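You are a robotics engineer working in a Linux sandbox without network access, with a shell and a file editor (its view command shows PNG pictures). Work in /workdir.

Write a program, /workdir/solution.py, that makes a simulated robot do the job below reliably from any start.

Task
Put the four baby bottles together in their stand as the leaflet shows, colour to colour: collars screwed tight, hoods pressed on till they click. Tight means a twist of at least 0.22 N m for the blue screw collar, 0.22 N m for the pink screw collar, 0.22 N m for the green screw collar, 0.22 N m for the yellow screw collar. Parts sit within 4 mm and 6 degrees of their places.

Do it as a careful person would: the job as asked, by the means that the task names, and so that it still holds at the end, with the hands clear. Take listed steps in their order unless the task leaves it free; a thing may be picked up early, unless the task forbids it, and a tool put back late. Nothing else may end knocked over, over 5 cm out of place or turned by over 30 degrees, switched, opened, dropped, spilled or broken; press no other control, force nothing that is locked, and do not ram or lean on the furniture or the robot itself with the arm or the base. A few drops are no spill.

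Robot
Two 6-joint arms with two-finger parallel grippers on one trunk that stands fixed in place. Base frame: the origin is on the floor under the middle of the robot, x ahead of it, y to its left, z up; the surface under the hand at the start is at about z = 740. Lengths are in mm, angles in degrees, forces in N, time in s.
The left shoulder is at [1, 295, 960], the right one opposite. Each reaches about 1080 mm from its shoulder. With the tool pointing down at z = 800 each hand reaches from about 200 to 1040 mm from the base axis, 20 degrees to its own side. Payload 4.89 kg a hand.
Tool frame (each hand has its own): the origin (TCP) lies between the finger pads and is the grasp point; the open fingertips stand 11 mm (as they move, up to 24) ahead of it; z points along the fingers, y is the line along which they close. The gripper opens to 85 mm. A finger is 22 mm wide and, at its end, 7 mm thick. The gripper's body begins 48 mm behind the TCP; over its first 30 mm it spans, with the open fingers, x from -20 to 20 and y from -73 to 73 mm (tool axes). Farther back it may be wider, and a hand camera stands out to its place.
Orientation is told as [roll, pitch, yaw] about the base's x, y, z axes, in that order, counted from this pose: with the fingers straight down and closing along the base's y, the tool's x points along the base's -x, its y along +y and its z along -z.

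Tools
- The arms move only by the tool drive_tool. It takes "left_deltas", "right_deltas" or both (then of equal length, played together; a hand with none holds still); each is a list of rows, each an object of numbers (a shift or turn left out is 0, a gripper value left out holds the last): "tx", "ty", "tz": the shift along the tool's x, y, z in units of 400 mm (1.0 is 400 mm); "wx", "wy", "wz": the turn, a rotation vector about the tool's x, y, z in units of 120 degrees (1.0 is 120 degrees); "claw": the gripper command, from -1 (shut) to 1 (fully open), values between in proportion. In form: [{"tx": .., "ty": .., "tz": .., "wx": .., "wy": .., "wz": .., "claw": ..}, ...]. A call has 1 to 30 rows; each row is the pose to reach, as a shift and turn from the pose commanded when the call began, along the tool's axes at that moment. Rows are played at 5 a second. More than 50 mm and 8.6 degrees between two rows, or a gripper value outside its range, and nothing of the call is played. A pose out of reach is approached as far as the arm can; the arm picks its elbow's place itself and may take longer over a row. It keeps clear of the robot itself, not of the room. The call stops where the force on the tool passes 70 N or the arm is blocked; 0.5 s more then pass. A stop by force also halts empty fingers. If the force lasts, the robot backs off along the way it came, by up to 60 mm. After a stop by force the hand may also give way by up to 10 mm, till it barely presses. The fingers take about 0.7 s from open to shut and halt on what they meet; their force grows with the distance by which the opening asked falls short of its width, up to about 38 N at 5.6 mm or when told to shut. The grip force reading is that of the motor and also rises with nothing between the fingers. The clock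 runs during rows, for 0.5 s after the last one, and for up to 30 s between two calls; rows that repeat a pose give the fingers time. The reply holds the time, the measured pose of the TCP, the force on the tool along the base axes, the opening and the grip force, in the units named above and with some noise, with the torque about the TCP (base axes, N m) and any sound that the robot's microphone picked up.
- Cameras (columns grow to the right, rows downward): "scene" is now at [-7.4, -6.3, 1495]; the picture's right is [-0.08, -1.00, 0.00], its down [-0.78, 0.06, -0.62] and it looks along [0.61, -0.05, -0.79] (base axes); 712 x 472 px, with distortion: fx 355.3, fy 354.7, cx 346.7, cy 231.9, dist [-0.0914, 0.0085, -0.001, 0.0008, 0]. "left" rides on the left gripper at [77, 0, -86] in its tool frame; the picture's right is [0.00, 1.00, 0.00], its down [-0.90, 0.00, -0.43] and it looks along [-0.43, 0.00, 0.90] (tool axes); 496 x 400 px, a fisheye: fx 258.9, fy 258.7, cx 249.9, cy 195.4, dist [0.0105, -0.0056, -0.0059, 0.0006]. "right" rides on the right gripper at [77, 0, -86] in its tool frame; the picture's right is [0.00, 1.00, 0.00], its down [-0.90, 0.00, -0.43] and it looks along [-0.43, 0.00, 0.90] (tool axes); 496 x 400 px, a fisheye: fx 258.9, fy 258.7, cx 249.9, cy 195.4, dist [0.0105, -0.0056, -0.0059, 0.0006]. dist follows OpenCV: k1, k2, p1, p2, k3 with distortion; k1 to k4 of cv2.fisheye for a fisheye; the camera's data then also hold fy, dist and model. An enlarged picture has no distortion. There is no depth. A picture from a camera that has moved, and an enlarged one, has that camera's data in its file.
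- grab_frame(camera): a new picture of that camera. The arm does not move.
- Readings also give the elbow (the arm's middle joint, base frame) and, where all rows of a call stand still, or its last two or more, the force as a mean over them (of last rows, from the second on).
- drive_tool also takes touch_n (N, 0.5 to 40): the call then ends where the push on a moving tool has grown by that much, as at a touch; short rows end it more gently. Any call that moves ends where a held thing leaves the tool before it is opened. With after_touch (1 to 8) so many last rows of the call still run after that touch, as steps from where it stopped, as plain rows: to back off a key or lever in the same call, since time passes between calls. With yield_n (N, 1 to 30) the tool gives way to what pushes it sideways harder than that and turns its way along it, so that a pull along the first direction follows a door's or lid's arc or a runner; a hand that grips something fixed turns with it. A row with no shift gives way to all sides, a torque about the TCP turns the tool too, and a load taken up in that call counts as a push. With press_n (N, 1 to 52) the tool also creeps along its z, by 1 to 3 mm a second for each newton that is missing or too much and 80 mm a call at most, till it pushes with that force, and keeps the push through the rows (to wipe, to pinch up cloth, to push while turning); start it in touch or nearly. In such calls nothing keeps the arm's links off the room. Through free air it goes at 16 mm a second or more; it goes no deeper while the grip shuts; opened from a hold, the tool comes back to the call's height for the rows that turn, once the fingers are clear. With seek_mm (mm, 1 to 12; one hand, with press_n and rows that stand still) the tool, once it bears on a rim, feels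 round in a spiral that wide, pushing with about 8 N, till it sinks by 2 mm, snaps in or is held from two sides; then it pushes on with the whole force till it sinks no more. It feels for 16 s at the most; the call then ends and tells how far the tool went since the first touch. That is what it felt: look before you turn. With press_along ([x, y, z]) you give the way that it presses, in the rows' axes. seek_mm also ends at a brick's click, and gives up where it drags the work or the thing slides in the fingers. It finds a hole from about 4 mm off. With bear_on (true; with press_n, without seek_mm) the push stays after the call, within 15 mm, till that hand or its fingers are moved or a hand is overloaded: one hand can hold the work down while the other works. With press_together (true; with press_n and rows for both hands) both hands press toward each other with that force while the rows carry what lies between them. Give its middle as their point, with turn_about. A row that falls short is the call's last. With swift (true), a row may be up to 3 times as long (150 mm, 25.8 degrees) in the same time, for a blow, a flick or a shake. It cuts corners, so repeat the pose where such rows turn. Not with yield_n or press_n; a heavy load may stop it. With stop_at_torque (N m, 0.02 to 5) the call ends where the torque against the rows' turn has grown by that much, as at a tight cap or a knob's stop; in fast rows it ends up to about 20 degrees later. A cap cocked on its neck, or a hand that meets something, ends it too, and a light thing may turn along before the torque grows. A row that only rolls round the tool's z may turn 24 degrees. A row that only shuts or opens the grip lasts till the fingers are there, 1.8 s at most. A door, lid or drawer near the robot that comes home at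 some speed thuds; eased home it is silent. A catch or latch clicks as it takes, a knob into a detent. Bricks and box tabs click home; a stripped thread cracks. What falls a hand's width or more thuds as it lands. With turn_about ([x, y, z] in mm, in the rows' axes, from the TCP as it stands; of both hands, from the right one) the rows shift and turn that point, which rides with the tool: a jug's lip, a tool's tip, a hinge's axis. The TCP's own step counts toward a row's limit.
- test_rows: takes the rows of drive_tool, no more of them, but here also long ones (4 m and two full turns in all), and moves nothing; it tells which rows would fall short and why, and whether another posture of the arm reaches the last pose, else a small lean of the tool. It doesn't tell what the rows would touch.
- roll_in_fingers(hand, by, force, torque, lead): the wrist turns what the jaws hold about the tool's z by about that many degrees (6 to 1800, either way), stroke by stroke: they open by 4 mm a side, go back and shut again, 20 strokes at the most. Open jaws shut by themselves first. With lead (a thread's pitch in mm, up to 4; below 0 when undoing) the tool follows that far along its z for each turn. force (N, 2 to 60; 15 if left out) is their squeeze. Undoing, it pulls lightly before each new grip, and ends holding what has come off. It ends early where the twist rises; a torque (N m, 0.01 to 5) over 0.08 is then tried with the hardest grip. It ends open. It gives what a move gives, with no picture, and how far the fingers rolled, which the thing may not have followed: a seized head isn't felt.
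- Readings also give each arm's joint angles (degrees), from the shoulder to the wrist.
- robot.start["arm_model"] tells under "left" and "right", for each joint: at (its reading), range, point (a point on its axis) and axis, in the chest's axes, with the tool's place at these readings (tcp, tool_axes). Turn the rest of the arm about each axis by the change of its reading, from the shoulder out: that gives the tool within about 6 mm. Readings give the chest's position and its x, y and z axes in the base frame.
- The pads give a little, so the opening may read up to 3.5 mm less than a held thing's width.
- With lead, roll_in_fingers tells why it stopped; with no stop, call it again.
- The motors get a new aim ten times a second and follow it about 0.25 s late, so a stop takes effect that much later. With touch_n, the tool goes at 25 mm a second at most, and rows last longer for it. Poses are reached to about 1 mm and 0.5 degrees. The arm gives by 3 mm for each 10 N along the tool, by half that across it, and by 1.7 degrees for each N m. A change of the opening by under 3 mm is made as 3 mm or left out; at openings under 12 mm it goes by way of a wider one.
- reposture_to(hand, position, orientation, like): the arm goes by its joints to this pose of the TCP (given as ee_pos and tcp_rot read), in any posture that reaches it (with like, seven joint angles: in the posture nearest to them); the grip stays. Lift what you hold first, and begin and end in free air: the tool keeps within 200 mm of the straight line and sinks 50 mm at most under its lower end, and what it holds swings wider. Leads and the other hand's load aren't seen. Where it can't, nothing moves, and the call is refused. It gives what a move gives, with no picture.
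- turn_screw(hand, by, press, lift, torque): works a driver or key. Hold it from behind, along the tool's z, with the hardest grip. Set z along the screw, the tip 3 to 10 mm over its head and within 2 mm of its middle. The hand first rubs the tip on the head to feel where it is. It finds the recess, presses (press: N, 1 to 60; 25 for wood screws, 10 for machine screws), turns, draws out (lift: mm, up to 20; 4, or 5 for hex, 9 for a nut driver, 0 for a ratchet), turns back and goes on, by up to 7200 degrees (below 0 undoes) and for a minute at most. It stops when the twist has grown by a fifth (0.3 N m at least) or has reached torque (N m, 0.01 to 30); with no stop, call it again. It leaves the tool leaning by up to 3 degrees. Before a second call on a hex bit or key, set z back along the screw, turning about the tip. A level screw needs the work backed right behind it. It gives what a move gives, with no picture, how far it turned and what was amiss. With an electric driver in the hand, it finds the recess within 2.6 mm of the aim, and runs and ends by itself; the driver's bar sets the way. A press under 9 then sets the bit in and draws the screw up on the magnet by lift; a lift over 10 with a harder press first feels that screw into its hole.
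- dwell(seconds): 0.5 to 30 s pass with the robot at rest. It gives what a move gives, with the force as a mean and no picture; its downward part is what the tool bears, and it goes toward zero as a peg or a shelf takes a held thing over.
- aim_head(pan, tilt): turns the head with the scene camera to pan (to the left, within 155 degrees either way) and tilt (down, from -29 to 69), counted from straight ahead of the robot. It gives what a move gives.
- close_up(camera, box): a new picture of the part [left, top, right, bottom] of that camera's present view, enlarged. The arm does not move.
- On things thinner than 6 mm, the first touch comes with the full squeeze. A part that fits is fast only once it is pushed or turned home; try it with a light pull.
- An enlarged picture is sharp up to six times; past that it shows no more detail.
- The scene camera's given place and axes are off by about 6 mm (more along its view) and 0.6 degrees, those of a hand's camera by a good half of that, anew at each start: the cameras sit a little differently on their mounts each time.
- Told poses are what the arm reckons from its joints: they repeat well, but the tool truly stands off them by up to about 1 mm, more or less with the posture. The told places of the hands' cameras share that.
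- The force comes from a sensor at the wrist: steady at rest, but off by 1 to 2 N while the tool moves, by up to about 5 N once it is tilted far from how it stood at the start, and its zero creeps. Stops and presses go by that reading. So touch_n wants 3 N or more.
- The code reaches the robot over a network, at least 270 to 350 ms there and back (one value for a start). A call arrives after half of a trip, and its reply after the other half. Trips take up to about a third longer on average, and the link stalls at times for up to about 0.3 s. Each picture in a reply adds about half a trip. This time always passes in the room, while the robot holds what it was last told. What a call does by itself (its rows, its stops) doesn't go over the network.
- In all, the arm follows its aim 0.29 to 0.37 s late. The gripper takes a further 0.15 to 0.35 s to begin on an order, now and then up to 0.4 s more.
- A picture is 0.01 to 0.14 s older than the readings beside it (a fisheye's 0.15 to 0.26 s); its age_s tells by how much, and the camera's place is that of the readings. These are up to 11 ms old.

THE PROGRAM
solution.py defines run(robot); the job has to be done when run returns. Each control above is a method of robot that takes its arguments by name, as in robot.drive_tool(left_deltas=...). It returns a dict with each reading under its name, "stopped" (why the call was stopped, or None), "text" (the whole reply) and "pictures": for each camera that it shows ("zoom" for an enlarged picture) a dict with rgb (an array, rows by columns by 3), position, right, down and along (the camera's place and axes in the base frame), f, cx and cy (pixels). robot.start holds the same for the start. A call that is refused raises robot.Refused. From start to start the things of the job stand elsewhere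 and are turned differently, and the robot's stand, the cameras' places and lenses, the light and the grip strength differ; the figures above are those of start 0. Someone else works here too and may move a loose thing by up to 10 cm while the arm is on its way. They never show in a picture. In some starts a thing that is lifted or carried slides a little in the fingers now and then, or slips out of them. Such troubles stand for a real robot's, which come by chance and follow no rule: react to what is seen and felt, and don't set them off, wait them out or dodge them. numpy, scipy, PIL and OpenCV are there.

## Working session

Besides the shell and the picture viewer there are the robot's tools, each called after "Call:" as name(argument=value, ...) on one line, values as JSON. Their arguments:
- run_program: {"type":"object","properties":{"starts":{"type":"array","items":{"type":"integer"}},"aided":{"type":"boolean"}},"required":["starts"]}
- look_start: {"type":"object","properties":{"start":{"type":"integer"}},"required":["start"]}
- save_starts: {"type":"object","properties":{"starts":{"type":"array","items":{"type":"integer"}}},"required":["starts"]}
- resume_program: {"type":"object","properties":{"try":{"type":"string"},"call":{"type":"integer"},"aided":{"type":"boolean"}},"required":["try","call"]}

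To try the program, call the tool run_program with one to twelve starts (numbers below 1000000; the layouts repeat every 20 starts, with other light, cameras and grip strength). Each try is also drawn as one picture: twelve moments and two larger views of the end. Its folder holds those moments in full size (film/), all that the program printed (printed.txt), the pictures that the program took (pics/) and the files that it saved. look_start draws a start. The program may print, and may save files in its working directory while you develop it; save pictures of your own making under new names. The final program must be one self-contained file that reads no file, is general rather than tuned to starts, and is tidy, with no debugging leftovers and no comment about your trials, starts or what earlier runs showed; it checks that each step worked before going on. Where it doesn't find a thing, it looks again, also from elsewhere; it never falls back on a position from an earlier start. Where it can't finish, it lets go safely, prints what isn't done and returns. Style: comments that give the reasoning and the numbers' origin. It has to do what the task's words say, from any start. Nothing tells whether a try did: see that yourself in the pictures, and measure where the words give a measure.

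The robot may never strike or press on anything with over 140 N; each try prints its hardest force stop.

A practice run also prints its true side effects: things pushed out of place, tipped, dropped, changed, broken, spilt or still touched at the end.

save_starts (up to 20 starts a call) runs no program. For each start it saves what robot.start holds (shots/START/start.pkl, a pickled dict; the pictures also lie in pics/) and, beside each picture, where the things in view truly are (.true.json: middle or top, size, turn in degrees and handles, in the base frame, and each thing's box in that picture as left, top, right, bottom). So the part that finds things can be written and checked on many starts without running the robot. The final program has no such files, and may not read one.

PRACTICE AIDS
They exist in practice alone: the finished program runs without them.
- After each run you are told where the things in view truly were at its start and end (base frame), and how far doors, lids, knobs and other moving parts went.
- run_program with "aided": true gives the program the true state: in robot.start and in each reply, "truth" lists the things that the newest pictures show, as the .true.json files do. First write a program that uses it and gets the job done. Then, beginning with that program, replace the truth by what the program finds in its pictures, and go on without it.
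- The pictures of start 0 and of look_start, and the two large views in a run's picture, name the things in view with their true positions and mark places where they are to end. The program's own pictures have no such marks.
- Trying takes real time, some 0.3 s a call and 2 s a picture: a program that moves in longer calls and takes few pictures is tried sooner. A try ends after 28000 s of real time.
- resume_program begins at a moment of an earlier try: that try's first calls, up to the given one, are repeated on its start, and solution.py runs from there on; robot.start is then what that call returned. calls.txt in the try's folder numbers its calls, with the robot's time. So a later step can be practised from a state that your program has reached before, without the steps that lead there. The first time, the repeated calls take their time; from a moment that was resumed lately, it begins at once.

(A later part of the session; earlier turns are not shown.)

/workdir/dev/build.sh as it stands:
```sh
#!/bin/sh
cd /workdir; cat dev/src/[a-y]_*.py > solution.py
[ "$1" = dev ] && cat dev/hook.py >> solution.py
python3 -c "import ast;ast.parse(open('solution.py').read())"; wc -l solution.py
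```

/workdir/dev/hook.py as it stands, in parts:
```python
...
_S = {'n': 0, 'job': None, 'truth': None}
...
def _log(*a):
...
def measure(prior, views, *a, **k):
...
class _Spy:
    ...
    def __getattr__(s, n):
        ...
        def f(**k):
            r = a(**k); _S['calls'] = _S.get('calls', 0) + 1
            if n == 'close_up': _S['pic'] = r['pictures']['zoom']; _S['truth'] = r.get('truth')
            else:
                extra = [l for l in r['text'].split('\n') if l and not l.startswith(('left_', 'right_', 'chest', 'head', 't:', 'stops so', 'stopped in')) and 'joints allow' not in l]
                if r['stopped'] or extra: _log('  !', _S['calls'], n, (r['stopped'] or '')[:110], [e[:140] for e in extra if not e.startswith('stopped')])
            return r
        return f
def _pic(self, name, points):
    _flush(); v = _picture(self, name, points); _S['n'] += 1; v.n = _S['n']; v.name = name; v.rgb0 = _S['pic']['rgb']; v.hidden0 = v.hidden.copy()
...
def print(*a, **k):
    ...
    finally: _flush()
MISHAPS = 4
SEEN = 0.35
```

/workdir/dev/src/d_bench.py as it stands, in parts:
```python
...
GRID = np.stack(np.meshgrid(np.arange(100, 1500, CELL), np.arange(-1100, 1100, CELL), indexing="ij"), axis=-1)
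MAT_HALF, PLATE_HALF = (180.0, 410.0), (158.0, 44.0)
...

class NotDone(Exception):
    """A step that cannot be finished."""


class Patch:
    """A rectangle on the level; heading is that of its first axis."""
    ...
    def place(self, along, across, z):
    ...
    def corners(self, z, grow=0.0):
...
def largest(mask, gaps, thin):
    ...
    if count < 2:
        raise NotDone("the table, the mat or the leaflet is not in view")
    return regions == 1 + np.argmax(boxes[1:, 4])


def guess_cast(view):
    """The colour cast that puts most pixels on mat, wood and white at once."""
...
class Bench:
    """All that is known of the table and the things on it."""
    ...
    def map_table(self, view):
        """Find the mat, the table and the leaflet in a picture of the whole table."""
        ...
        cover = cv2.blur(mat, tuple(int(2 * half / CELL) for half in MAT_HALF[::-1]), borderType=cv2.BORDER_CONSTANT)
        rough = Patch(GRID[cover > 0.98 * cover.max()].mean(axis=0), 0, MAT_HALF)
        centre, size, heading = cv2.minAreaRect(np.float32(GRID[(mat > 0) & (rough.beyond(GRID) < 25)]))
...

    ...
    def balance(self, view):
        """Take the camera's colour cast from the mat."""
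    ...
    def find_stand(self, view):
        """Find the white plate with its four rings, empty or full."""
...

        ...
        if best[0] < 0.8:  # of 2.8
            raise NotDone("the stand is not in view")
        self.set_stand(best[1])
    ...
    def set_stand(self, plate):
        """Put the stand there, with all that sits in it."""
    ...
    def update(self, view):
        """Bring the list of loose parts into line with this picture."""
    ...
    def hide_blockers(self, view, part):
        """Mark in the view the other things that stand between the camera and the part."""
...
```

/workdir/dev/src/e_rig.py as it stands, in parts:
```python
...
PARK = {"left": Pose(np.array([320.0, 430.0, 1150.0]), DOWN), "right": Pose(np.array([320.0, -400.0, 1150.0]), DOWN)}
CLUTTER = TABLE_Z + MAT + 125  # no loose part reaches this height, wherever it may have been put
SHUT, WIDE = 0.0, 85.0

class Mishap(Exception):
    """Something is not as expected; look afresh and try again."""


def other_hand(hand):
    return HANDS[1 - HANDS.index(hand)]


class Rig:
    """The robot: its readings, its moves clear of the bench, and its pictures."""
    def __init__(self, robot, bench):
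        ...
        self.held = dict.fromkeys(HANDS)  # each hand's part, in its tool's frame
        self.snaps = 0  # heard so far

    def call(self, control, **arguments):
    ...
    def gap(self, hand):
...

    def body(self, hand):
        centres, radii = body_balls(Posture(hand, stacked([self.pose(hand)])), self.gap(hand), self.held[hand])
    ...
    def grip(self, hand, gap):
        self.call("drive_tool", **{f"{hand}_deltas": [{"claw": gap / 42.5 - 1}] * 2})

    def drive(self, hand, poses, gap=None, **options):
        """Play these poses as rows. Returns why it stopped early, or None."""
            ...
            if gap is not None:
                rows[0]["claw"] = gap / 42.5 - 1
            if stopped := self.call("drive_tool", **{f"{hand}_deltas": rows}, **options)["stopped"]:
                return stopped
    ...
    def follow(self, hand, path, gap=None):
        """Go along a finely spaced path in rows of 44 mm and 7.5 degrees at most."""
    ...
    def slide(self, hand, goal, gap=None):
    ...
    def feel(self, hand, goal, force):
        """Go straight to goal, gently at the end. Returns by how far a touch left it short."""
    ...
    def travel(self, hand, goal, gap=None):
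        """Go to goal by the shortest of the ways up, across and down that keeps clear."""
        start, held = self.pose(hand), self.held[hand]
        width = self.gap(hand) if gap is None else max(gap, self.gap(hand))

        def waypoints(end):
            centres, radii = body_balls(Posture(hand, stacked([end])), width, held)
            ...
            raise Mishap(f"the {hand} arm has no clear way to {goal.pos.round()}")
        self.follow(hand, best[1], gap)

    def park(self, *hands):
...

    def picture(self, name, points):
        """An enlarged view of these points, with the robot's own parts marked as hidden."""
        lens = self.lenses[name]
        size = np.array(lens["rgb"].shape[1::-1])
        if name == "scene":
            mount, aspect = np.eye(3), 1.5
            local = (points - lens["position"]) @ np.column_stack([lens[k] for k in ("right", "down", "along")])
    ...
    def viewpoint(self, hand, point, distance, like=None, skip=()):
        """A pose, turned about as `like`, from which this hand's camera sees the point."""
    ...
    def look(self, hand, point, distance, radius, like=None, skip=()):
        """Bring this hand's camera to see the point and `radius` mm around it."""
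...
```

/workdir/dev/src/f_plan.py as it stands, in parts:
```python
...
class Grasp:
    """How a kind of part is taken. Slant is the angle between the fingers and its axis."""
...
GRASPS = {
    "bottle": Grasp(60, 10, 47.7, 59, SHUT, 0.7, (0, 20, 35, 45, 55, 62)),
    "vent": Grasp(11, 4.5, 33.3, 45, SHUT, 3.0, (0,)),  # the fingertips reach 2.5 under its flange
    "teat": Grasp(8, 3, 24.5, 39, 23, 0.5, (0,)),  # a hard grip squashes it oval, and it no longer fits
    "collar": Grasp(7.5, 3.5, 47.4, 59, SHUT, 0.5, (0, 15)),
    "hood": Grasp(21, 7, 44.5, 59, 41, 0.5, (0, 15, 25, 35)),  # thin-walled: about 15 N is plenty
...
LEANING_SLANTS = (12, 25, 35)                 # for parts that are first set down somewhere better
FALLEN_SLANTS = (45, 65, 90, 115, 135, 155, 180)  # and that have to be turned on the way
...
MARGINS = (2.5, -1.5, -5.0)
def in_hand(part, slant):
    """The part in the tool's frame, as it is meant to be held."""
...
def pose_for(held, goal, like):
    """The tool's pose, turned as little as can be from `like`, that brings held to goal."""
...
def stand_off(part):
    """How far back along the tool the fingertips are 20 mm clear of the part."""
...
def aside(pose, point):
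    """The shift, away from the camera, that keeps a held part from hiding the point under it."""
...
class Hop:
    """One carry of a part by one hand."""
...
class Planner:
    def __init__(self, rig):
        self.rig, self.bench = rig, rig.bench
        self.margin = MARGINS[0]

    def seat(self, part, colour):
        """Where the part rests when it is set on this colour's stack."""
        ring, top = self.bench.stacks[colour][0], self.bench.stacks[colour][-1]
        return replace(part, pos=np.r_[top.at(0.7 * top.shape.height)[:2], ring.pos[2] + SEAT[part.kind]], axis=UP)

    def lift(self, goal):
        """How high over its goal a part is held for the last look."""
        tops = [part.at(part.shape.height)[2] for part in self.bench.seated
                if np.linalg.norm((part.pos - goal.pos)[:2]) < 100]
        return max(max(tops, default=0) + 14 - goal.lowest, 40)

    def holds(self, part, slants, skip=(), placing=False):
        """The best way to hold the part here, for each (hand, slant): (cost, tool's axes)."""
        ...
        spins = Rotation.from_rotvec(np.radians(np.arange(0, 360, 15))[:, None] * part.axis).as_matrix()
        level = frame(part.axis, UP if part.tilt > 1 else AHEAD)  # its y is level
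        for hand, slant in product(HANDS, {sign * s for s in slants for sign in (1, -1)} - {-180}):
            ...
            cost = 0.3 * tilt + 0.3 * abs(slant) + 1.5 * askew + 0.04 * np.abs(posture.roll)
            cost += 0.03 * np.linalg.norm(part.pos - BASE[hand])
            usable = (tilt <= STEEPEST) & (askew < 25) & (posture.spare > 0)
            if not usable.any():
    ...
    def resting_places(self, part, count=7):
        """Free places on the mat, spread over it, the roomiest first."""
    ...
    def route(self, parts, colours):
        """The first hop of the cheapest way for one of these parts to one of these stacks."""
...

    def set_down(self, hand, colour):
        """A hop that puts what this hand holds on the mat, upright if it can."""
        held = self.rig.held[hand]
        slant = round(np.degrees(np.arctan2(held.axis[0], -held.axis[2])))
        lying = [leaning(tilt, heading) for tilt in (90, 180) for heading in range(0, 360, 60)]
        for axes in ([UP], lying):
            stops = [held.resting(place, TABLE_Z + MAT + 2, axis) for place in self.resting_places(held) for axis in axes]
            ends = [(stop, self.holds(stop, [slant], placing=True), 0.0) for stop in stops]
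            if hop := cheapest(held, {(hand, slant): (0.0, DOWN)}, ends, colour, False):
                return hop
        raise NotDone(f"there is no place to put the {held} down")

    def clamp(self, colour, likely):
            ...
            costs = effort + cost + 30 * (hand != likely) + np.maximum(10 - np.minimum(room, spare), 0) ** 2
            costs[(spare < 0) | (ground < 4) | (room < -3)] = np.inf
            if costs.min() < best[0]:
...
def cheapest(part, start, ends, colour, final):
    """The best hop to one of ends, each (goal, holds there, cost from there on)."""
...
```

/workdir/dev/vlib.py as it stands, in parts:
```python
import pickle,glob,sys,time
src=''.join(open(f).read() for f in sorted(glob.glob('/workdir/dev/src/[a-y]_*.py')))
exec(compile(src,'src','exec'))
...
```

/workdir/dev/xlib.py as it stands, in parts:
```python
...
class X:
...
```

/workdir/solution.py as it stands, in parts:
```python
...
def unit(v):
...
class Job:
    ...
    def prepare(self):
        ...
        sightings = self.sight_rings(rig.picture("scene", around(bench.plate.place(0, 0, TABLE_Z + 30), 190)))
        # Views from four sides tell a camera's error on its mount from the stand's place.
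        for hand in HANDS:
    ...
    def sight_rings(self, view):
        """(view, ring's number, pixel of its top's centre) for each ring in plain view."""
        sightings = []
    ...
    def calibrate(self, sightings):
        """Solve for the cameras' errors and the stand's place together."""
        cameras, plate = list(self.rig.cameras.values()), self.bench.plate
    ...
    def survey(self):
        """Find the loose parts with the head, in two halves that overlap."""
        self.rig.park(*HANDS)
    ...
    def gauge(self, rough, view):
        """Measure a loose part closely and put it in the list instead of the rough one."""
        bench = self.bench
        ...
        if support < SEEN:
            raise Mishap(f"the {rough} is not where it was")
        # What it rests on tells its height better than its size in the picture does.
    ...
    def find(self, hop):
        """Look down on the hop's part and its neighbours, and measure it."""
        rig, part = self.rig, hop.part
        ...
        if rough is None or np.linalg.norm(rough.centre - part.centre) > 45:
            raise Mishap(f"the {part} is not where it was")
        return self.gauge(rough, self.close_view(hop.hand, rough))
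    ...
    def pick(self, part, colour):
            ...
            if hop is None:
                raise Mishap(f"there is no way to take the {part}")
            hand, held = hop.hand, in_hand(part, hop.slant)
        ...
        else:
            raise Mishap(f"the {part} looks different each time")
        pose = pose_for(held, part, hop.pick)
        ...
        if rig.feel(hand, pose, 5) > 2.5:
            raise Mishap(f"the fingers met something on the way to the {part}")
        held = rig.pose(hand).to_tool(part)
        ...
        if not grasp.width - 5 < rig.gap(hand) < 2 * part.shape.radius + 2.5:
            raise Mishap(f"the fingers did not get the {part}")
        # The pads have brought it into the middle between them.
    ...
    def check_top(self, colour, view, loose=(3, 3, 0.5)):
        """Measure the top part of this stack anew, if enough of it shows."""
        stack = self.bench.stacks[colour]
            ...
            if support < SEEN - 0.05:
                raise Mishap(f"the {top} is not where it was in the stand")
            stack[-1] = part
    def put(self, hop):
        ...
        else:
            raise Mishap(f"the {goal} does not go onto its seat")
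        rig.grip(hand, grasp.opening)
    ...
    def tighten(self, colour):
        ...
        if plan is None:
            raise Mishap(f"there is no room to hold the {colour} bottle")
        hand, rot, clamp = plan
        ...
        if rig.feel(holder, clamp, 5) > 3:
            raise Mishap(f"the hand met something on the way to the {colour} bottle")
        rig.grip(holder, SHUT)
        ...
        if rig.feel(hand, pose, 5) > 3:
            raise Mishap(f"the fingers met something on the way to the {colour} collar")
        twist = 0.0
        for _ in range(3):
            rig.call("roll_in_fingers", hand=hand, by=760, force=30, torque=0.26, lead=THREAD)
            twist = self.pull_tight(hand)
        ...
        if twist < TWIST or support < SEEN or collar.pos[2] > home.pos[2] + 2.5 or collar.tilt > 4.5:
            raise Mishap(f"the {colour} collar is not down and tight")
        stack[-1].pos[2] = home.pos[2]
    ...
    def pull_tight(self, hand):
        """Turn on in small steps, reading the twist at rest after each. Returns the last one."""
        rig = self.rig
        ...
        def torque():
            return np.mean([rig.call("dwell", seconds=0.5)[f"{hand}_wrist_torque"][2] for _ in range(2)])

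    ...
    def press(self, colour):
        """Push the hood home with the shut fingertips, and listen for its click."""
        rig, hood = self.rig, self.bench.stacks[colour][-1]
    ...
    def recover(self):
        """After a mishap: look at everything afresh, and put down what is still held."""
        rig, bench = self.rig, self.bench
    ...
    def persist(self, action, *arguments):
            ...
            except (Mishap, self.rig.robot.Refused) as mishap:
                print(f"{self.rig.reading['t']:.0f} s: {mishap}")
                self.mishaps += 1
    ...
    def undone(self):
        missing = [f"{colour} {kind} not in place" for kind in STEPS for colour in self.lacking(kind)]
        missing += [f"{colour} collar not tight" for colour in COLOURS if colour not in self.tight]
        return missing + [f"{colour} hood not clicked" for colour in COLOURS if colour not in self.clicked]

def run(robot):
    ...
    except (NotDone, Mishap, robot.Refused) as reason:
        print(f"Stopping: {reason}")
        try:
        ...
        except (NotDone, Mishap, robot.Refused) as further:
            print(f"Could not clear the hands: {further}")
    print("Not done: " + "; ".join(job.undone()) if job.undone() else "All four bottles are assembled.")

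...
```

```bash
cd /workdir; cp -r dev/src /tmp/src_014; cat > dev/src/g_job.py <<'EOF'


# ---------------------------------------------------------------------------- the job

STEPS = ("bottle", "vent", "teat", "collar", "hood")  # the leaflet's order
SEEN = 0.42    # support from which a part counts as seen: in place it has 0.5 to 0.85
TWIST = 0.32   # N m: the 0.22 asked for, and several times the sensor's noise
THREAD = 3.0   # mm a turn; a collar runs down by two turns
ACTIONS = 100  # at the most; the job takes 28 if nothing goes wrong
PATIENCE = 8   # mishaps in a row, after which the job is given up


class Job:
    def __init__(self, robot):
        self.bench = Bench()
        self.rig = Rig(robot, self.bench)
        self.planner = Planner(self.rig)
        self.doubted = {}    # by colour, a part that may or may not be on top of that stack
        self.askew = set()   # stacks whose top part has to be set on anew
        self.cocked = set()  # collars that have to be unscrewed first
        self.tight, self.clicked, self.pressed = set(), set(), Counter()

    # ------------------------------------------------------------------------ getting to know the place

    def prepare(self):
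        rig, bench = self.rig, self.bench
        for hand in HANDS:  # up and back from the start, where nothing is in the way
            rig.follow(hand, sweep(hand, rig.pose(hand), PARK[hand]), WIDE)
        whole = self.overview()
        self.survey()
        sightings = self.sight_rings(rig.picture("scene", around(bench.plate.place(0, 0, TABLE_Z + 30), 190)))
        # Views from four sides tell a camera's error on its mount from the stand's place.
        for hand in HANDS:
            for yaw, lean, distance in [(0, 0, 320), (100, 0, 220), (0, 20, 220), (-100, 0, 220)]:
                first = all(view.camera is not rig.cameras[hand] for view, *_ in sightings)
                point = np.r_[bench.plate.centre + [0, 50 * SIDE[hand]], TABLE_Z + 39]
                like = turn([0, 0, yaw - 25 * SIDE[hand]]) @ turn([0, -lean, 0]) @ DOWN
                try:
                    view = rig.look(hand, point, distance, 220 if first else 105, like, bench.seated)
                    if first:
                        bench.balance(view)
                        bench.find_stand(view)
                except Mishap as mishap:
                    print(f"Leaving out a view of the stand: {mishap}")
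                    continue
                sightings += self.sight_rings(view)
                self.calibrate(sightings)
        bench.map_table(whole.locate())
        bench.loose = []

    def overview(self):
        """Map the table with the head, turning it if need be. Returns the picture."""
        for aim in (None, (0, 50), (0, 38), (25, 50), (-25, 50)):
            if aim:
                self.rig.aim_head(*aim)
            view = self.rig.picture("scene")
            view.camera.cast = guess_cast(view)
            view.classify()
            try:
                self.bench.map_table(view)
                self.bench.balance(view)
                self.bench.find_stand(view)
                return view
            except Mishap as mishap:
                print(f"Looking again: {mishap}")
        raise NotDone("the table with the stand was not found")

    def sight_rings(self, view):
        """(view, ring's number, pixel of its top's centre) for each ring in plain view."""
        sightings = []
        for index, colour in enumerate(COLOURS):
            ring = self.bench.stacks[colour][0]
            support, ring = measure(ring, [view], (9, 9, 4), 1, 10, ring.shape.sunk)
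            if support > SEEN + 0.1 and visible_edges(view, ring, -1)[-1] > 0.85:
                sightings.append((view, index, view.pixel(ring.at(ring.shape.height))))
        return sightings

    def calibrate(self, sightings):
        """Solve for the cameras' errors and the stand's place together."""
        cameras, plate = list(self.rig.cameras.values()), self.bench.plate
        spread = np.repeat([6, 0.6, 3.5, 0.35, 3.5, 0.35], 3)  # as the task gives them
        top = TABLE_Z + MAT + PLATE + SHAPES["ring"].height

        def residuals(x):
            for camera, error in zip(cameras, x[:18].reshape(3, 6)):
                camera.error = error
            stand, misses = Patch(x[18:20], x[20], PLATE_HALF), [x[:18] / spread]
            for view, index, pixel in sightings:
                point = stand.place((index - 1.5) * PITCH, 0, top)
                misses.append((view.locate().pixel(point) - pixel) / max(0.4 * view.scale(point), 1))
            return np.concatenate(misses)

        x = least_squares(residuals, np.r_[(*(camera.error for camera in cameras), plate.centre, plate.heading)],
                          loss="soft_l1", f_scale=2).x
        residuals(x)
        self.bench.set_stand(Patch(x[18:20], x[20], PLATE_HALF))

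    def survey(self):
        """Find the loose parts with the head, in two halves that overlap."""
        self.rig.park(*HANDS)
        mat = self.bench.mat
        for side in (1, -1):
            area = [mat.place(ahead, side * across, TABLE_Z + up) for across in (-70, mat.half[1] + 150)
                    for ahead, up in ((-mat.half[0] - 50, 0), (mat.half[0] + 220, 110))]
            self.bench.update(self.rig.picture("scene", np.array(area)))

    def free_parts(self, kind):
        colours = (*self.lacking(kind), "white", "amber")
        return [part for part in self.bench.loose if part.kind == kind and part.colour in colours]

    def search(self, kind):
        """Look for a missing part with the hands' cameras, which see behind things."""
        rig, table = self.rig, self.bench.table
        self.survey()
        for across, ahead in product((0, 0.6, -0.6), (0, -0.6, 0.5)):
            if self.free_parts(kind):
                return
            point = table.place(*table.half * [ahead, across], TABLE_Z + 20)
            for hand in sorted(HANDS, key=lambda hand: -SIDE[hand] * point[1]):
                if rig.viewpoint(hand, point, 330):
                    self.bench.update(rig.look(hand, point, 330, 210))
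                    break
        if not self.free_parts(kind):
            raise Mishap(f"a {kind} is nowhere to be seen")

    # ------------------------------------------------------------------------ picking up

    def gauge(self, rough, view):
        """Measure a loose part closely and put it in the list instead of the rough one."""
        bench = self.bench

        def tried(guess):
            return measure(guess, [view], (8, 8, 3), 6 if guess.kind == "bottle" else 20, 6)

        bench.hide_blockers(view, rough)
        support, part = tried(rough)
        if support < 0.62 or rough.tilt > 45:
            options = candidates(view, rough.colour, [rough.kind], bench.floor, np.zeros_like(view.hidden))
            guesses = [guess for _, guess in sorted(options, key=lambda item: -item[0]) if guess.is_near(rough)]
            guesses = guesses[:3] + [guess for guess in guesses[3:] if guess.tilt < 1]
            support, part = max([(support, part), *map(tried, guesses)], key=lambda item: item[0])
        bench.loose.remove(rough)
        if support < SEEN:
            raise Mishap(f"the {rough} is not where it was")
        # What it rests on tells its height better than its size in the picture does.
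        floors = {bench.floor(point) for point in around(part.centre, 12 if part.tilt < 4 else 30)}
        floor = min(floors, key=lambda level: abs(level - part.lowest))
        if abs(floor - part.lowest) < 6:
            flat = part.tilt < 4 or (part.kind == "bottle" and part.tilt > 84)
            axis = part.axis if not flat else UP if part.tilt < 4 else unit(part.axis * [1, 1, 0])
            part = measure(part.resting(part.centre, floor, axis), [view], (4, 4, 0.3), 0.5 if flat else 3, 5)[1]
        bench.loose.append(part)
        return part

    def find(self, hop):
        """Look down on the hop's part and its neighbours, and measure it."""
        rig, part = self.rig, hop.part
        self.planner.trying = hop.hand, Pose(part.centre, hop.pick)
        self.bench.update(rig.look(hop.hand, part.centre, 260, 150, hop.pick, [part]))
        alike = [other for other in self.bench.loose if (other.kind, other.colour) == (part.kind, part.colour)]
        rough = min(alike, key=lambda other: np.linalg.norm(other.centre - part.centre), default=None)
        if rough is None or np.linalg.norm(rough.centre - part.centre) > 45:
            raise Mishap(f"the {part} is not where it was")
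        return self.gauge(rough, self.close_view(hop.hand, rough))

    def close_view(self, hand, *parts, border=9):
        return self.rig.picture(hand, np.vstack([
            part.circles([(r + border, z + k * border / 2) for r, z in part.shape.outline for k in (-1, 1)], 8)
            for part in parts]))

    def pick(self, part, plan):
        """Take up a measured part by the hop that plan(part) gives. Returns that hop."""
        rig, grasp = self.rig, GRASPS[part.kind]
        for attempt in range(1, 5):
            hop = plan(part)
            if hop is None:
                raise Mishap(f"there is no way to take the {part}")
            hand, held = hop.hand, in_hand(part, hop.slant)
            self.planner.trying = hand, Pose(part.centre, hop.pick)
            rig.park(other_hand(hand))
            rig.travel(hand, pose_for(held, part, hop.pick).backed(stand_off(part)), grasp.opening)
            part, before = self.gauge(part, self.close_view(hand, part)), part
            if angle(part.axis, before.axis) < 5 * attempt and np.linalg.norm(part.centre - before.centre) < 4:
                break
        else:
            raise Mishap(f"the {part} looks different each time")
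        pose = pose_for(held, part, hop.pick)
        rig.slide(hand, pose.backed(stand_off(part) - 8))
        if rig.feel(hand, pose, 5) > 2.5:
            raise Mishap(f"the fingers met something on the way to the {part}")
        held = rig.pose(hand).to_tool(part)
        rig.grip(hand, grasp.squeeze)
        self.bench.loose.remove(part)
        if not (rig.is_holding(hand) and grasp.width - 5 < rig.gap(hand) < 2 * part.shape.radius + 2.5):
            raise Mishap(f"the fingers did not get the {part}")
        # The pads have brought it into the middle between them.
        rig.held[hand] = held.moved([0, -held.at(grasp.height)[1], 0])
        rig.slide(hand, rig.pose(hand).shifted(self.planner.lift(part) * UP))
        return hop

    # ------------------------------------------------------------------------ putting down

    def check_held(self, hand, view):
        """Measure the part in the fingers. Returns how far (mm) it has slid, or inf if it is not seen."""
        rig, pose = self.rig, self.rig.pose(hand)
        prior = pose.to_base(rig.held[hand])
        if not rig.is_holding(hand):
            raise Mishap(f"the {prior} has left the fingers")
        firm = measure(prior, [view], (0.7, 0.7, 0.7), 1.5, 1.5)
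        free = measure(prior, [view], (4, 4, 4), 10, 9)
        if max(firm[0], free[0]) < SEEN:  # it may have swung round between the pads, and sunk
            pivot = prior.at(GRASPS[prior.kind].height)
            swings = [turn(degrees * pose.rot[:, 1]) for degrees in range(-60, 61, 20)]
            guesses = [prior.moved(pivot - swung @ pivot - 6 * UP, swung) for swung in swings]
            free = max((measure(guess, [view], (5, 5, 5), 8, 12) for guess in guesses), key=lambda item: item[0])
        # The fingers hide much of it, so the pose from the grasp stands unless the picture is plain.
        support, part = free if free[0] > firm[0] + 0.06 else firm
        if support < SEEN - 0.05:
            return np.inf
        rig.held[hand] = pose.to_tool(part)
        return max(np.linalg.norm(part.at(height) - prior.at(height)) for height in (0, part.shape.height))

    def check_top(self, colour, view):
        """Measure the top part of this stack anew, if enough of it shows."""
        stack = self.bench.stacks[colour]
        top, fast = stack[-1], len(stack) == 1 or colour in self.tight
        self.bench.hide_blockers(view, top)
        if visible_edges(view, top, top.shape.sunk)[-1] < 0.3:
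            return
        support, part = measure(top, [view], (3, 3, 0.5), 1, 7, top.shape.sunk)
        if support < SEEN:
            support, part = measure(top, [view], (8, 8, 0.5), 1, 15, top.shape.sunk)
        # What is fast cannot have been knocked off, so less proof is needed of it.
        if support < (SEEN - 0.1 if fast else SEEN):
            if not fast:
                self.doubted[colour] = stack.pop()
            raise Mishap(f"the {top} is not where it was in the stand")
        stack[-1] = part

    def let_go(self, hand, part):
        rig = self.rig
        rig.grip(hand, max(GRASPS[part.kind].opening, rig.gap(hand) + 8))
        rig.held[hand] = None
        rig.slide(hand, rig.pose(hand).backed(stand_off(part)))

    def lay_down(self, hand, hop=None):
        """Put the held part on the mat: as the hop has it, or else wherever it can go."""
        rig = self.rig
        for _ in range(3):
            hop = hop or self.planner.set_down(hand)
            goal, lift = hop.goal, self.planner.lift(hop.goal)
            self.planner.trying = hand, Pose(goal.centre, hop.place)
            rig.travel(hand, pose_for(rig.held[hand], goal, hop.place).shifted(lift * UP))
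            view = self.close_view(hand, rig.pose(hand).to_base(rig.held[hand]), border=25)
            # If it is not seen, it is set down by feel alone.
            if not 8 < self.check_held(hand, view) < np.inf:
                break
            hop = None
        else:
            raise Mishap(f"the {goal} does not keep still in the fingers")
        pose = pose_for(rig.held[hand], goal, hop.place)
        rig.slide(hand, pose.shifted((lift - 8) * UP))
        rig.feel(hand, pose, 5)
        self.let_go(hand, goal)
        self.bench.loose.append(goal)

    def lower(self, hand, pose):
        """Feel down to pose, giving way to a rim that pushes from the side. Returns whether it got there."""
        free = self.rig.force(hand)
        for force in (7, 10, 12):
            # A part that has caught on a rim stays at least 5 mm short.
            if self.rig.feel(hand, pose, force) < 3:
                return True
            push = (self.rig.force(hand) - free) * [1, 1, 0]
            pose = pose.shifted(unit(push) * min(0.5 * np.linalg.norm(push), 1.2))
        return False

    def insert(self, hop):
        """Set the held part on its seat, let go and see that it sits."""
        rig, hand, goal, colour = self.rig, hop.hand, hop.goal, hop.colour
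        grasp, stack, lift = GRASPS[goal.kind], self.bench.stacks[colour], self.planner.lift(goal)
        self.planner.trying = hand, Pose(goal.centre, hop.place)
        for _ in range(3):
            over = pose_for(rig.held[hand], goal, hop.place).shifted(lift * UP)
            rig.travel(hand, over.shifted(aside(over, goal.pos)))
            view = self.close_view(hand, rig.pose(hand).to_base(rig.held[hand]), stack[-1])
            slid = self.check_held(hand, view)
            held, meant = rig.held[hand], in_hand(goal, hop.slant)
            if (slid == np.inf or angle(held.axis, meant.axis) > 14
                    or np.linalg.norm(held.at(grasp.height) - meant.at(grasp.height)) > goal.shape.height / 6 + 2):
                print(f"The {goal} has slid in the fingers; setting it down to take it anew.")
                return self.lay_down(hand)
            view.paint_part(view.hidden, rig.pose(hand).to_base(held), grow=1.5)
            self.check_top(colour, view)
            goal = self.planner.seat(goal, colour)
            pose = pose_for(held, goal, hop.place).shifted(grasp.drop * UP)
            rim = stack[-1].at(stack[-1].shape.height)[2] - goal.pos[2]
            self.doubted[colour] = goal  # should it slip out now, it may land on its seat
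            rig.follow(hand, stacked([line(rig.pose(hand), pose.shifted(lift * UP), 7),
                                      line(pose.shifted(lift * UP), pose.shifted((rim + 7) * UP), 10)]))
            if self.lower(hand, pose):
                break
            rig.slide(hand, pose.shifted(lift * UP))
            del self.doubted[colour]
        else:
            raise Mishap(f"the {goal} does not go onto its seat")
        self.let_go(hand, goal)
        rig.slide(hand, rig.pose(hand).shifted(aside(rig.pose(hand), goal.pos) / 2))
        self.inspect(colour, hand, self.close_view(hand, goal))

    def inspect(self, colour, hand, view=None):
        """Settle whether the doubted part sits on this stack, sits askew, or is gone."""
        rig, stack = self.rig, self.bench.stacks[colour]
        goal, below = self.planner.seat(self.doubted[colour], colour), stack[-1]
        like = rig.pose(hand).rot
        for yaw in (0, 90, -90):
            if yaw or view is None:
                view = rig.look(hand, goal.centre, 200, 75, turn(yaw * UP) @ like, stack)
            self.bench.hide_blockers(view, goal)
            support, part = measure(goal, [view], (3, 3, 2), 10, 9, goal.shape.sunk)
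            if support < SEEN + 0.1:
                raised = measure(goal.moved(8 * UP), [view], (7, 7, 6), 25, 15, goal.shape.sunk)
                support, part = max((support, part), raised, key=lambda item: item[0])
            # The part below shows better than this one only if it is bare.
            bare = measure(below, [view], (5, 5, 0.5), 1, 9, below.shape.sunk)[0]
            if support > max(SEEN, bare - 0.08) or bare > SEEN + 0.1:
                break
        del self.doubted[colour]
        if support < max(SEEN, bare - 0.08):
            if bare < SEEN and len(stack) > 1 and colour not in self.tight:
                self.doubted[colour] = stack.pop()
            raise Mishap(f"the {goal} is not on its seat")
        # The task allows 4 mm and 6 degrees; a part that has caught on a rim is off by more.
        off = part.at(GRASPS[goal.kind].height) - goal.at(GRASPS[goal.kind].height)
        if part.tilt > 7 or np.linalg.norm(off / [3.5, 3.5, 4.5]) > 1:
            print(f"The {goal} sits askew.")
            self.askew.add(colour)
            stack.append(part)
        else:
            stack.append(replace(goal, pos=np.r_[part.centre[:2], goal.pos[2]]))

    def carry(self, hop):
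        if hop.final:
            self.insert(hop)
        else:
            self.lay_down(hop.hand, hop)

    def advance(self, kind):
        """Carry one part of this kind to its seat, or one hop nearer, or a neighbour out of its way."""
        planner, colours = self.planner, self.lacking(kind)
        if not self.free_parts(kind):
            self.search(kind)
        parts = self.free_parts(kind)
        # A lying bottle goes in with a tilted hand, best while the other rings are empty.
        lying = [part for part in parts if kind == "bottle" and part.tilt > 45]
        if hop := planner.route(lying, colours) or planner.route(parts, colours):
            return self.carry(self.pick(self.find(hop), lambda part: planner.route([part], [hop.colour])))
        nearness = {other: min(np.linalg.norm(other.centre - part.centre) for part in parts if part is not other)
                    for other in self.bench.loose if parts != [other]}
        for other in sorted(nearness, key=nearness.get):
            if nearness[other] < 150 and (hop := planner.move_away(other)):
                return self.carry(self.pick(self.find(hop), planner.move_away))
        # Seen from afar, it may only seem to be out of reach.
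        hand = min(HANDS, key=lambda hand: np.linalg.norm(BASE[hand] - parts[0].centre))
        self.find(Hop(0, parts[0], parts[0], hand, 0, DOWN, DOWN, colours[0], False))
        if not planner.route(self.free_parts(kind), colours):
            raise Mishap(f"there is no way to take the {parts[0]}")
        return None

    def reseat(self, colour):
        """Lift the top part off this stack and set it on anew."""
        self.askew.remove(colour)
        part = self.doubted[colour] = self.bench.stacks[colour].pop()
        self.bench.loose.append(part)
        hop = self.pick(part, lambda part: self.planner.route([part], [colour]))
        del self.doubted[colour]
        self.carry(hop)

    # ------------------------------------------------------------------------ screwing and pressing

    def screw(self, colour):
        """One hand holds the bottle, which would spin in its ring; the other turns the collar."""
        rig, stack, grasp = self.rig, self.bench.stacks[colour], GRASPS["collar"]
        upright = max(HANDS, key=lambda hand: -rig.pose(hand).rot[2, 2] - rig.pose(hand).pos[2] / 5000)
        plan = self.planner.clamp(colour, upright)
        if plan is None:
            return self.make_room(colour)
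        hand, rot, clamp = plan
        holder, held = other_hand(hand), in_hand(stack[-1], 0)
        if hand != upright:
            rig.park(hand, holder)
        self.planner.trying = hand, Pose(stack[-1].centre, rot)
        rig.travel(hand, pose_for(held, stack[-1], rot).backed(60), grasp.opening)
        self.check_top(colour, self.close_view(hand, stack[-1]))
        self.planner.trying = holder, clamp
        rig.travel(holder, clamp.backed(90), GRASPS["bottle"].opening)
        # From the side, the holder's camera sees well how high the collar is, and how far to the left.
        _, before = measure(stack[-1], [self.close_view(holder, stack[-1])], (1.5, 1.5, 3), 2, 7)
        clamp = clamp.shifted(clamp.rot[:, 1] * ((before.centre - clamp.pos) @ clamp.rot[:, 1]))
        if rig.feel(holder, clamp, 5) > 3:
            raise Mishap(f"the hand met something on the way to the {colour} bottle")
        rig.grip(holder, SHUT)
        if abs(rig.gap(holder) - GRASPS["bottle"].width) > 3:
            raise Mishap(f"the fingers did not get the {colour} bottle")
        self.check_top(colour, self.close_view(hand, stack[-1]))
        pose = pose_for(held, stack[-1], rot)
        rig.slide(hand, pose.backed(40))
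        if rig.feel(hand, pose, 5) > 3:
            raise Mishap(f"the fingers met something on the way to the {colour} collar")
        twist = 0.0
        if colour in self.cocked:
            rig.call("roll_in_fingers", hand=hand, by=-800, force=40, lead=-THREAD)
        for _ in range(0 if colour in self.cocked else 3):
            rig.call("roll_in_fingers", hand=hand, by=760, force=30, torque=0.26, lead=THREAD)
            if (twist := self.pull_tight(hand)) >= TWIST:
                break
        rig.grip(hand, grasp.opening)
        rig.grip(holder, GRASPS["bottle"].opening)
        rig.slide(hand, rig.pose(hand).backed(65))
        rig.slide(holder, rig.pose(holder).backed(90))
        home = replace(before, pos=np.r_[before.pos[:2], stack[0].pos[2] + SEAT["collar"] - 2 * THREAD])
        _, collar = measure(home, [self.close_view(holder, home)], (1.5, 1.5, 3), 4, 8)
        down = collar.pos[2] < home.pos[2] + 2.5 and collar.tilt < 4.5
        stack[-1] = replace(stack[-1], pos=np.r_[stack[-1].pos[:2], (home if down else collar).pos[2]])
        if colour in self.cocked:
            self.cocked.remove(colour)
            self.askew.add(colour)
        elif down and twist >= TWIST:
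            print(f"The {colour} collar is tight at {twist:.2f} N m.")
            self.tight.add(colour)
        else:
            self.cocked.add(colour)
            raise Mishap(f"the {colour} collar is not down and tight")
        return None

    def make_room(self, colour):
        """Move away the loose part that lies nearest to where a hand comes in to hold this bottle."""
        front = self.bench.stacks[colour][0].pos - 70 * AHEAD
        for part in sorted(self.bench.loose, key=lambda part: np.linalg.norm(part.centre - front)):
            if hop := self.planner.move_away(part):
                return self.carry(self.pick(self.find(hop), self.planner.move_away))
        raise Mishap(f"there is no room to hold the {colour} bottle")

    def pull_tight(self, hand):
        """Turn on in small steps, reading the twist at rest after each. Returns the last one."""
        rig = self.rig
        rig.grip(hand, GRASPS["collar"].opening - 4)
        if abs(roll := Posture(hand, stacked([rig.pose(hand)])).roll[0]) > 100:
            rig.slide(hand, Pose(rig.pose(hand).pos, rig.pose(hand).rot @ turn((np.sign(roll) * 100 - roll) * UP)))

        def torque():
            return np.mean([rig.call("dwell", seconds=0.5)[f"{hand}_wrist_torque"][2] for _ in range(2)])

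        zero, twist, step = torque(), 0.0, 2.0
        rig.grip(hand, SHUT)
        for _ in range(10):
            rig.call("drive_tool", **{f"{hand}_deltas": [{"wz": step * share / 120} for share in (0.5, 1)]})
            twist = torque() - zero
            if twist >= TWIST:
                break
            # The twist grows by 0.025 N m a degree once the collar bears on the teat.
            step = np.clip((TWIST - twist) / 0.025, 1.5, 5)
        return twist

    def press(self, colour):
        """Push the hood home with the shut fingertips, and listen for its click."""
        rig, stack = self.rig, self.bench.stacks[colour]
        hood = stack[-1]
        ways = self.planner.holds(hood, (0,))
        if not ways:
            raise Mishap(f"no hand gets over the {hood}")
        hand, _ = min(ways, key=lambda way: np.linalg.norm(rig.pose(way[0]).pos - hood.pos))
        rot = swing(rig.pose(hand).rot[:, 2], -UP) @ rig.pose(hand).rot
        if Posture(hand, stacked([Pose(hood.at(90), rot)])).spare[0] < 3:
            rot = ways[hand, 0][1]
        top = Pose(hood.at(hood.shape.height + fingertip(SHUT)), rot)
        rig.park(other_hand(hand))
        rig.travel(hand, top.backed(14))
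        self.check_top(colour, self.close_view(hand, hood))
        top.pos[:2] = stack[-1].centre[:2]
        rig.grip(hand, SHUT)
        snaps = rig.snaps
        rig.feel(hand, top.backed(-2), 4)
        for force in (26, 34, 44):  # a push fit takes 24 N at the most
            if rig.snaps == snaps:
                rig.call("drive_tool", **{f"{hand}_deltas": [{}] * 4}, press_n=force)
        self.pressed[colour] += 1
        if rig.snaps > snaps:
            self.clicked.add(colour)
        rig.slide(hand, top.backed(35))
        if colour not in self.clicked:
            self.doubted[colour] = stack.pop()
            raise Mishap(f"the {hood} did not click")

    # ------------------------------------------------------------------------ the whole

    def withdraw(self):
        """Get both hands out of wherever they are, keeping hold only of what they carry."""
        rig = self.rig
        rig.call("dwell", seconds=1.5)  # whatever fell comes to rest
        for hand in sorted(HANDS, key=lambda hand: rig.pose(hand).rot[2, 2]):
            if not rig.is_holding(hand):
                rig.held[hand] = None
            elif rig.held[hand] is None:
                rig.grip(hand, min(rig.gap(hand) + 12, WIDE))
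            pose = rig.pose(hand)
            if np.linalg.norm(pose.pos - PARK[hand].pos) > 10 and pose.pos[2] < CLUTTER + 70:
                rig.drive(hand, line(pose, pose.shifted(40 * UP) if rig.held[hand] else pose.backed(60), 20))

    def recover(self):
        """After a mishap: look at everything afresh, and put down what is still held."""
        rig, bench = self.rig, self.bench
        self.withdraw()
        rig.park(*HANDS)
        plate = bench.plate
        bench.find_stand(rig.picture("scene", around(plate.place(0, 0, TABLE_Z + 30), 330)))
        if np.linalg.norm(bench.plate.corners(0) - plate.corners(0), axis=1).max() < 15:
            bench.set_stand(plate)  # it has not moved, and was known better
        bench.loose = [part for part in bench.loose if not any(
            part.is_near(self.planner.seat(doubted, colour)) for colour, doubted in self.doubted.items())]
        for hand in HANDS:
            if rig.held[hand] is not None:
                self.survey()
                self.lay_down(hand)
        for colour in list(self.doubted):
            self.inspect(colour, min(HANDS, key=lambda hand: np.linalg.norm(BASE[hand] - bench.stacks[colour][0].pos)))
        self.survey()

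    def lacking(self, kind):
        return [colour for colour in COLOURS if kind not in [part.kind for part in self.bench.stacks.get(colour, ())]]

    def next_action(self):
        """What is to be done next, as (method, its argument); None at the end."""
        for colour in self.askew:
            return self.reseat, colour
        for kind in STEPS:
            for colour in COLOURS if kind == "hood" else ():
                if colour not in self.tight:
                    return self.screw, colour
                if colour not in (*self.lacking("hood"), *self.clicked) and self.pressed[colour] < 3:
                    return self.press, colour
            if self.lacking(kind):
                return self.advance, kind
        return None

    def assemble(self):
        self.prepare()
        mishaps, step, upset = 0, None, False
        for _ in range(ACTIONS):
            try:
                if upset:
                    self.recover()
                    upset = False
                if (action := self.next_action()) is None:
                    return self.rig.park(*HANDS)
                method, argument = action
                if argument in STEPS and argument != step:
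                    step = argument
                    print(f"{self.rig.reading['t']:.0f} s: the {step}s")
                    self.survey()
                method(argument)
                mishaps = 0
            except (Mishap, self.rig.robot.Refused) as mishap:
                print(f"{self.rig.reading['t']:.0f} s: {mishap}")
                self.planner.avoid_last()
                mishaps, upset = mishaps + 1, True
                if mishaps > PATIENCE:
                    raise NotDone(str(mishap)) from mishap
        raise NotDone("too much has had to be done over")

    def undone(self):
        missing = [f"{colour} {kind} not in place" for kind in STEPS for colour in self.lacking(kind)]
        missing += [f"{colour} collar not tight" for colour in COLOURS if colour not in self.tight]
        return missing + [f"{colour} hood not clicked" for colour in COLOURS if colour not in self.clicked]


def run(robot):
    job = Job(robot)
    try:
        job.assemble()
    except (NotDone, Mishap, robot.Refused) as reason:
        print(f"Stopping: {reason}")
        try:
            job.withdraw()
            for hand in HANDS:
                if job.rig.held[hand] is not None:
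                    job.lay_down(hand)
            job.rig.park(*HANDS)
        except (NotDone, Mishap, robot.Refused) as further:
            print(f"Could not clear the hands: {further}")
    print("Not done: " + "; ".join(job.undone()) if job.undone() else "All four bottles are assembled.")
EOF
python3 - <<'EOF'
def sub(p,*pairs):
    p='/workdir/dev/src/'+p; s=open(p).read()
    for a,b in pairs:
        assert s.count(a)==1,(p,a,s.count(a)); s=s.replace(a,b)
    open(p,'w').write(s)
sub('d_bench.py',('''class NotDone(Exception):
    """A step that cannot be finished."""
''','''class Mishap(Exception):
    """Something is not as expected; look afresh and try again."""


class NotDone(Exception):
    """The job cannot be finished."""
'''),('raise NotDone("the table, the mat or the leaflet is not in view")','raise Mishap("the table or the leaflet is not in view")'),
('raise NotDone("the stand is not in view")','raise Mishap("the stand is not in view")'),
('''        rough = Patch(GRID[cover''','''        if cover.max() < 0.4:
            raise Mishap("the mat is not in view")
        rough = Patch(GRID[cover'''))
sub('e_rig.py',('''class Mishap(Exception):
    """Something is not as expected; look afresh and try again."""


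''',''),
('''        self.snaps = 0  # heard so far
''','''        self.asked = dict.fromkeys(HANDS, WIDE)  # the gap that each hand was last told
        self.snaps = 0  # heard so far
'''),
('''    def body(self, hand):''','''    def force(self, hand):
        return np.array(self.reading[f"{hand}_contact_force"], float)

    def is_holding(self, hand):
        """Whether something keeps the fingers apart; empty, they come within 0.4 mm of what is asked."""
        return self.gap(hand) > self.asked[hand] + (0.8 if self.asked[hand] else 3)

    def body(self, hand):'''),
('''        self.call("drive_tool", **{f"{hand}_deltas": [{"claw": gap / 42.5 - 1}] * 2})
''','''        """Open or shut the fingers, and wait till they are there or have stopped."""
        opening, self.asked[hand] = gap > self.gap(hand), gap
        self.call("drive_tool", **{f"{hand}_deltas": [{"claw": gap / 42.5 - 1}] * 2})
        for _ in range(4):
            before = self.gap(hand)
            if (opening and before > gap - 1) or abs(self.call("dwell", seconds=0.5)[f"{hand}_finger_gap"] - before) < 0.6:
                break
'''),
('''                rows[0]["claw"] = gap / 42.5 - 1
''','''                rows[0]["claw"], self.asked[hand] = gap / 42.5 - 1, gap
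'''),
('''        start, held = self.pose(hand), self.held[hand]
        width''','''        start, held = self.pose(hand), self.held[hand]
        if np.linalg.norm(goal.pos - start.pos) < 12 and np.linalg.norm(turn_of(start.rot.T @ goal.rot)) < 6:
            return self.slide(hand, goal, gap)
        width'''),
('''        self.follow(hand, best[1], gap)
''','''        return self.follow(hand, best[1], gap)
'''),
('''    def picture(self, name, points):
        """An enlarged view of these points, with the robot's own parts marked as hidden."""
        lens = self.lenses[name]
        size = np.array(lens["rgb"].shape[1::-1])
        if name == "scene":
''','''    def aim_head(self, pan, tilt):
        self.call("aim_head", pan=pan, tilt=tilt)
        self.lenses["scene"] = self.robot.grab_frame(camera="scene")["pictures"]["scene"]

    def picture(self, name, points=None):
        """An enlarged view of these points, or of all, with the robot's own parts marked as hidden."""
        lens = self.lenses[name]
        size = np.array(lens["rgb"].shape[1::-1])
        if points is None:
            mount, aspect, flat = np.eye(3), 1.5, np.array([[-2, -2], [2, 2]])
        elif name == "scene":
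'''))
sub('f_plan.py',('"teat": Grasp(8, 3, 24.5, 39, 23, 0.5, (0,))','"teat": Grasp(8, 3, 24, 39, 21.5, 0.5, (0,))'),
('''        self.margin = MARGINS[0]

''','''        self.margin = MARGINS[0]
        self.trying, self.failed = None, []  # grasps, each as (hand, the part's place and the tool's axes)

    def avoid_last(self):
        self.failed += [self.trying] if self.trying else []
        self.trying = None

    def penalty(self, hand, place, rots):
        """What has gone wrong at a place is next tried there from another side, or with the other hand."""
        return sum((15 + 60 * (np.linalg.norm(turn_of(pose.rot.T @ rots), axis=1) < 25) for failing, pose in self.failed
                    if failing == hand and np.linalg.norm(pose.pos - place) < 30), np.zeros(len(rots)))

'''),
('''            cost += 0.03 * np.linalg.norm(part.pos - BASE[hand])
''','''            cost += 0.03 * np.linalg.norm(part.pos - BASE[hand]) + self.penalty(hand, part.centre, rots)
'''),
('''    def set_down(self, hand, colour):
        """A hop that puts what this hand holds on the mat, upright if it can."""
        held = self.rig.held[hand]
        slant = round(np.degrees(np.arctan2(held.axis[0], -held.axis[2])))
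        lying = [leaning(tilt, heading) for tilt in (90, 180) for heading in range(0, 360, 60)]
        for axes in ([UP], lying):
            stops = [held.resting(place, TABLE_Z + MAT + 2, axis) for place in self.resting_places(held) for axis in axes]
            ends = [(stop, self.holds(stop, [slant], placing=True), 0.0) for stop in stops]
            if hop := cheapest(held, {(hand, slant): (0.0, DOWN)}, ends, colour, False):
                return hop
        raise NotDone(f"there is no place to put the {held} down")
''','''    def to_mat(self, part, start):
        """A hop from one of these holds to a free place on the mat, upright if it can be."""
        slants, places = {abs(slant) for _, slant in start}, self.resting_places(part)
        lying = [leaning(part.shape.rests[0], heading) for heading in range(0, 360, 60)]
        for axes in ([UP], lying, [-UP]):
            stops = [part.resting(place, TABLE_Z + MAT + 2, axis) for place, axis in product(places, axes)]
            ends = [(stop, self.holds(stop, slants, [part], placing=True), 0.0) for stop in stops]
            if hop := cheapest(part, start, ends, part.colour, False):
                return hop
        return None

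    def move_away(self, part):
        """A hop that only gets this part out of another's way."""
        self.margin = MARGINS[0]
        return self.to_mat(part, self.holds(part, {0, *LEANING_SLANTS, *(FALLEN_SLANTS if part.tilt > 45 else ())}, [part]))

    def set_down(self, hand):
        """A hop that puts down what this hand holds."""
        held = self.rig.held[hand]
        slant = round(np.degrees(np.arctan2(held.axis[0], -held.axis[2])))
        for self.margin in MARGINS:
            if hop := self.to_mat(held, {(hand, slant if slant > -180 else 180): (0.0, DOWN)}):
                return hop
        raise NotDone(f"there is no place to put the {held} down")
'''),
('''            costs[(spare < 0) | (ground < 4)''','''            costs += self.penalty(other_hand(hand), bottle.centre, rots)
            costs[(spare < 0) | (ground < 4)'''),
('''frame(part.axis, UP if part.tilt > 1 else AHEAD)''','''frame(part.axis, UP if 2 < part.tilt < 178 else AHEAD)'''))
p='/workdir/dev/hook.py'; s=open(p).read()
s=s.replace("def _pic(self, name, points):","def _pic(self, name, points=None):").replace("MISHAPS = 4\nSEEN = 0.35\n","PATIENCE = 3\nACTIONS = 48\n")
s=s.replace("if n == 'close_up':","if n == 'grab_frame': pass\n            elif n == 'close_up':")
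s=s.replace("_log('  !', _S['calls'], n, (r['stopped'] or '')[:110]","_log('  !', _S['calls'], n, (r['stopped'] or '')[:75]")
open(p,'w').write(s)
EOF
dev/build.sh dev; python3 -m pyflakes solution.py 2>&1 | head
```

```text
2065 solution.py
python3.13: No module named pyflakes
```

```bash
cd /workdir; cat > dev/ed.py <<'EOF'
def sub(p,*pairs):
    p='/workdir/dev/'+(p if '/' in p or p=='hook.py' else 'src/'+p); s=open(p).read()
    for a,b in pairs:
        assert s.count(a)==1,(p,a,s.count(a)); s=s.replace(a,b)
    open(p,'w').write(s)
EOF
python3 - <<'EOF'
exec(open('/workdir/dev/ed.py').read())
sub('g_job.py',('''        self.inspect(colour, hand, self.close_view(hand, goal))
''','''        if not self.inspect(colour, hand, self.close_view(hand, goal)):
            raise Mishap(f"the {goal} is not on its seat")
'''),
('''        """Settle whether the doubted part sits on this stack, sits askew, or is gone."""''','''        """Returns whether the doubted part is on this stack, and notes if it sits askew."""'''),
('''                self.doubted[colour] = stack.pop()
            raise Mishap(f"the {goal} is not on its seat")
''','''                self.doubted[colour] = stack.pop()
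            return False
'''),
('''            stack.append(replace(goal, pos=np.r_[part.centre[:2], goal.pos[2]]))
''','''            stack.append(replace(goal, pos=np.r_[part.centre[:2], goal.pos[2]]))
        return True
'''),
('''            if rig.held[hand] is not None:
                self.survey()
                self.lay_down(hand)
        for colour in list(self.doubted):
            self.inspect(''','''            if held := rig.held[hand]:
                self.doubted = {colour: part for colour, part in self.doubted.items() if part.kind != held.kind}
                self.survey()
                self.lay_down(hand)
        while self.doubted:
            colour = min(self.doubted)
            self.inspect('''))
EOF
cat > dev/lint.py <<'EOF'
"""undefined and unused names"""
import ast,sys,builtins,symtable
src=open('/workdir/solution.py').read(); t=ast.parse(src); st=symtable.symtable(src,'s','exec')
G={s.get_name() for s in st.get_symbols() if s.is_assigned() or s.is_imported() or s.is_namespace()}; used=set()
def walk(tb):
    for s in tb.get_symbols():
        n=s.get_name()
        if s.is_referenced() and (s.is_global() or tb is st):
            used.add(n)
            if n not in G and not hasattr(builtins,n): print('undefined',n,tb.get_name())
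        if tb.get_type()=='function' and s.is_local() and s.is_assigned() and not s.is_referenced() and n!='_' and not any(n in c.get_identifiers() for c in tb.get_children()): print('unused local',n,tb.get_name())
    for c in tb.get_children(): walk(c)
walk(st); print('unused globals',G-used-{'run'})
A={n.attr for n in ast.walk(t) if isinstance(n,ast.Attribute)}
print('unused methods',[f.name for c in t.body if isinstance(c,ast.ClassDef) for f in c.body if isinstance(f,ast.FunctionDef) and f.name not in A and f.name[:2]!='__'])
print('long',[i+1 for i,l in enumerate(src.split('\n')) if len(l)>120])
EOF
dev/build.sh; python3 dev/lint.py; dev/build.sh dev; rm -rf runs/00[1-9]* runs/011*
```

```text
1987 solution.py
unused local spokes circles
unused local smooth slopes
unused local gain slopes
unused local step resting_axes
unused local tried candidates
unused local inner hand_balls
unused local tip hand_balls
unused local spoke find_stand
unused local blind update
unused local gone update
unused local home waypoints
unused local slants to_mat
unused local side survey
unused local colours free_parts
unused local pivot check_held
unused local step pull_tight
unused local held recover
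unused globals set()
unused methods []
long [638, 722, 977, 1352]
2069 solution.py
```

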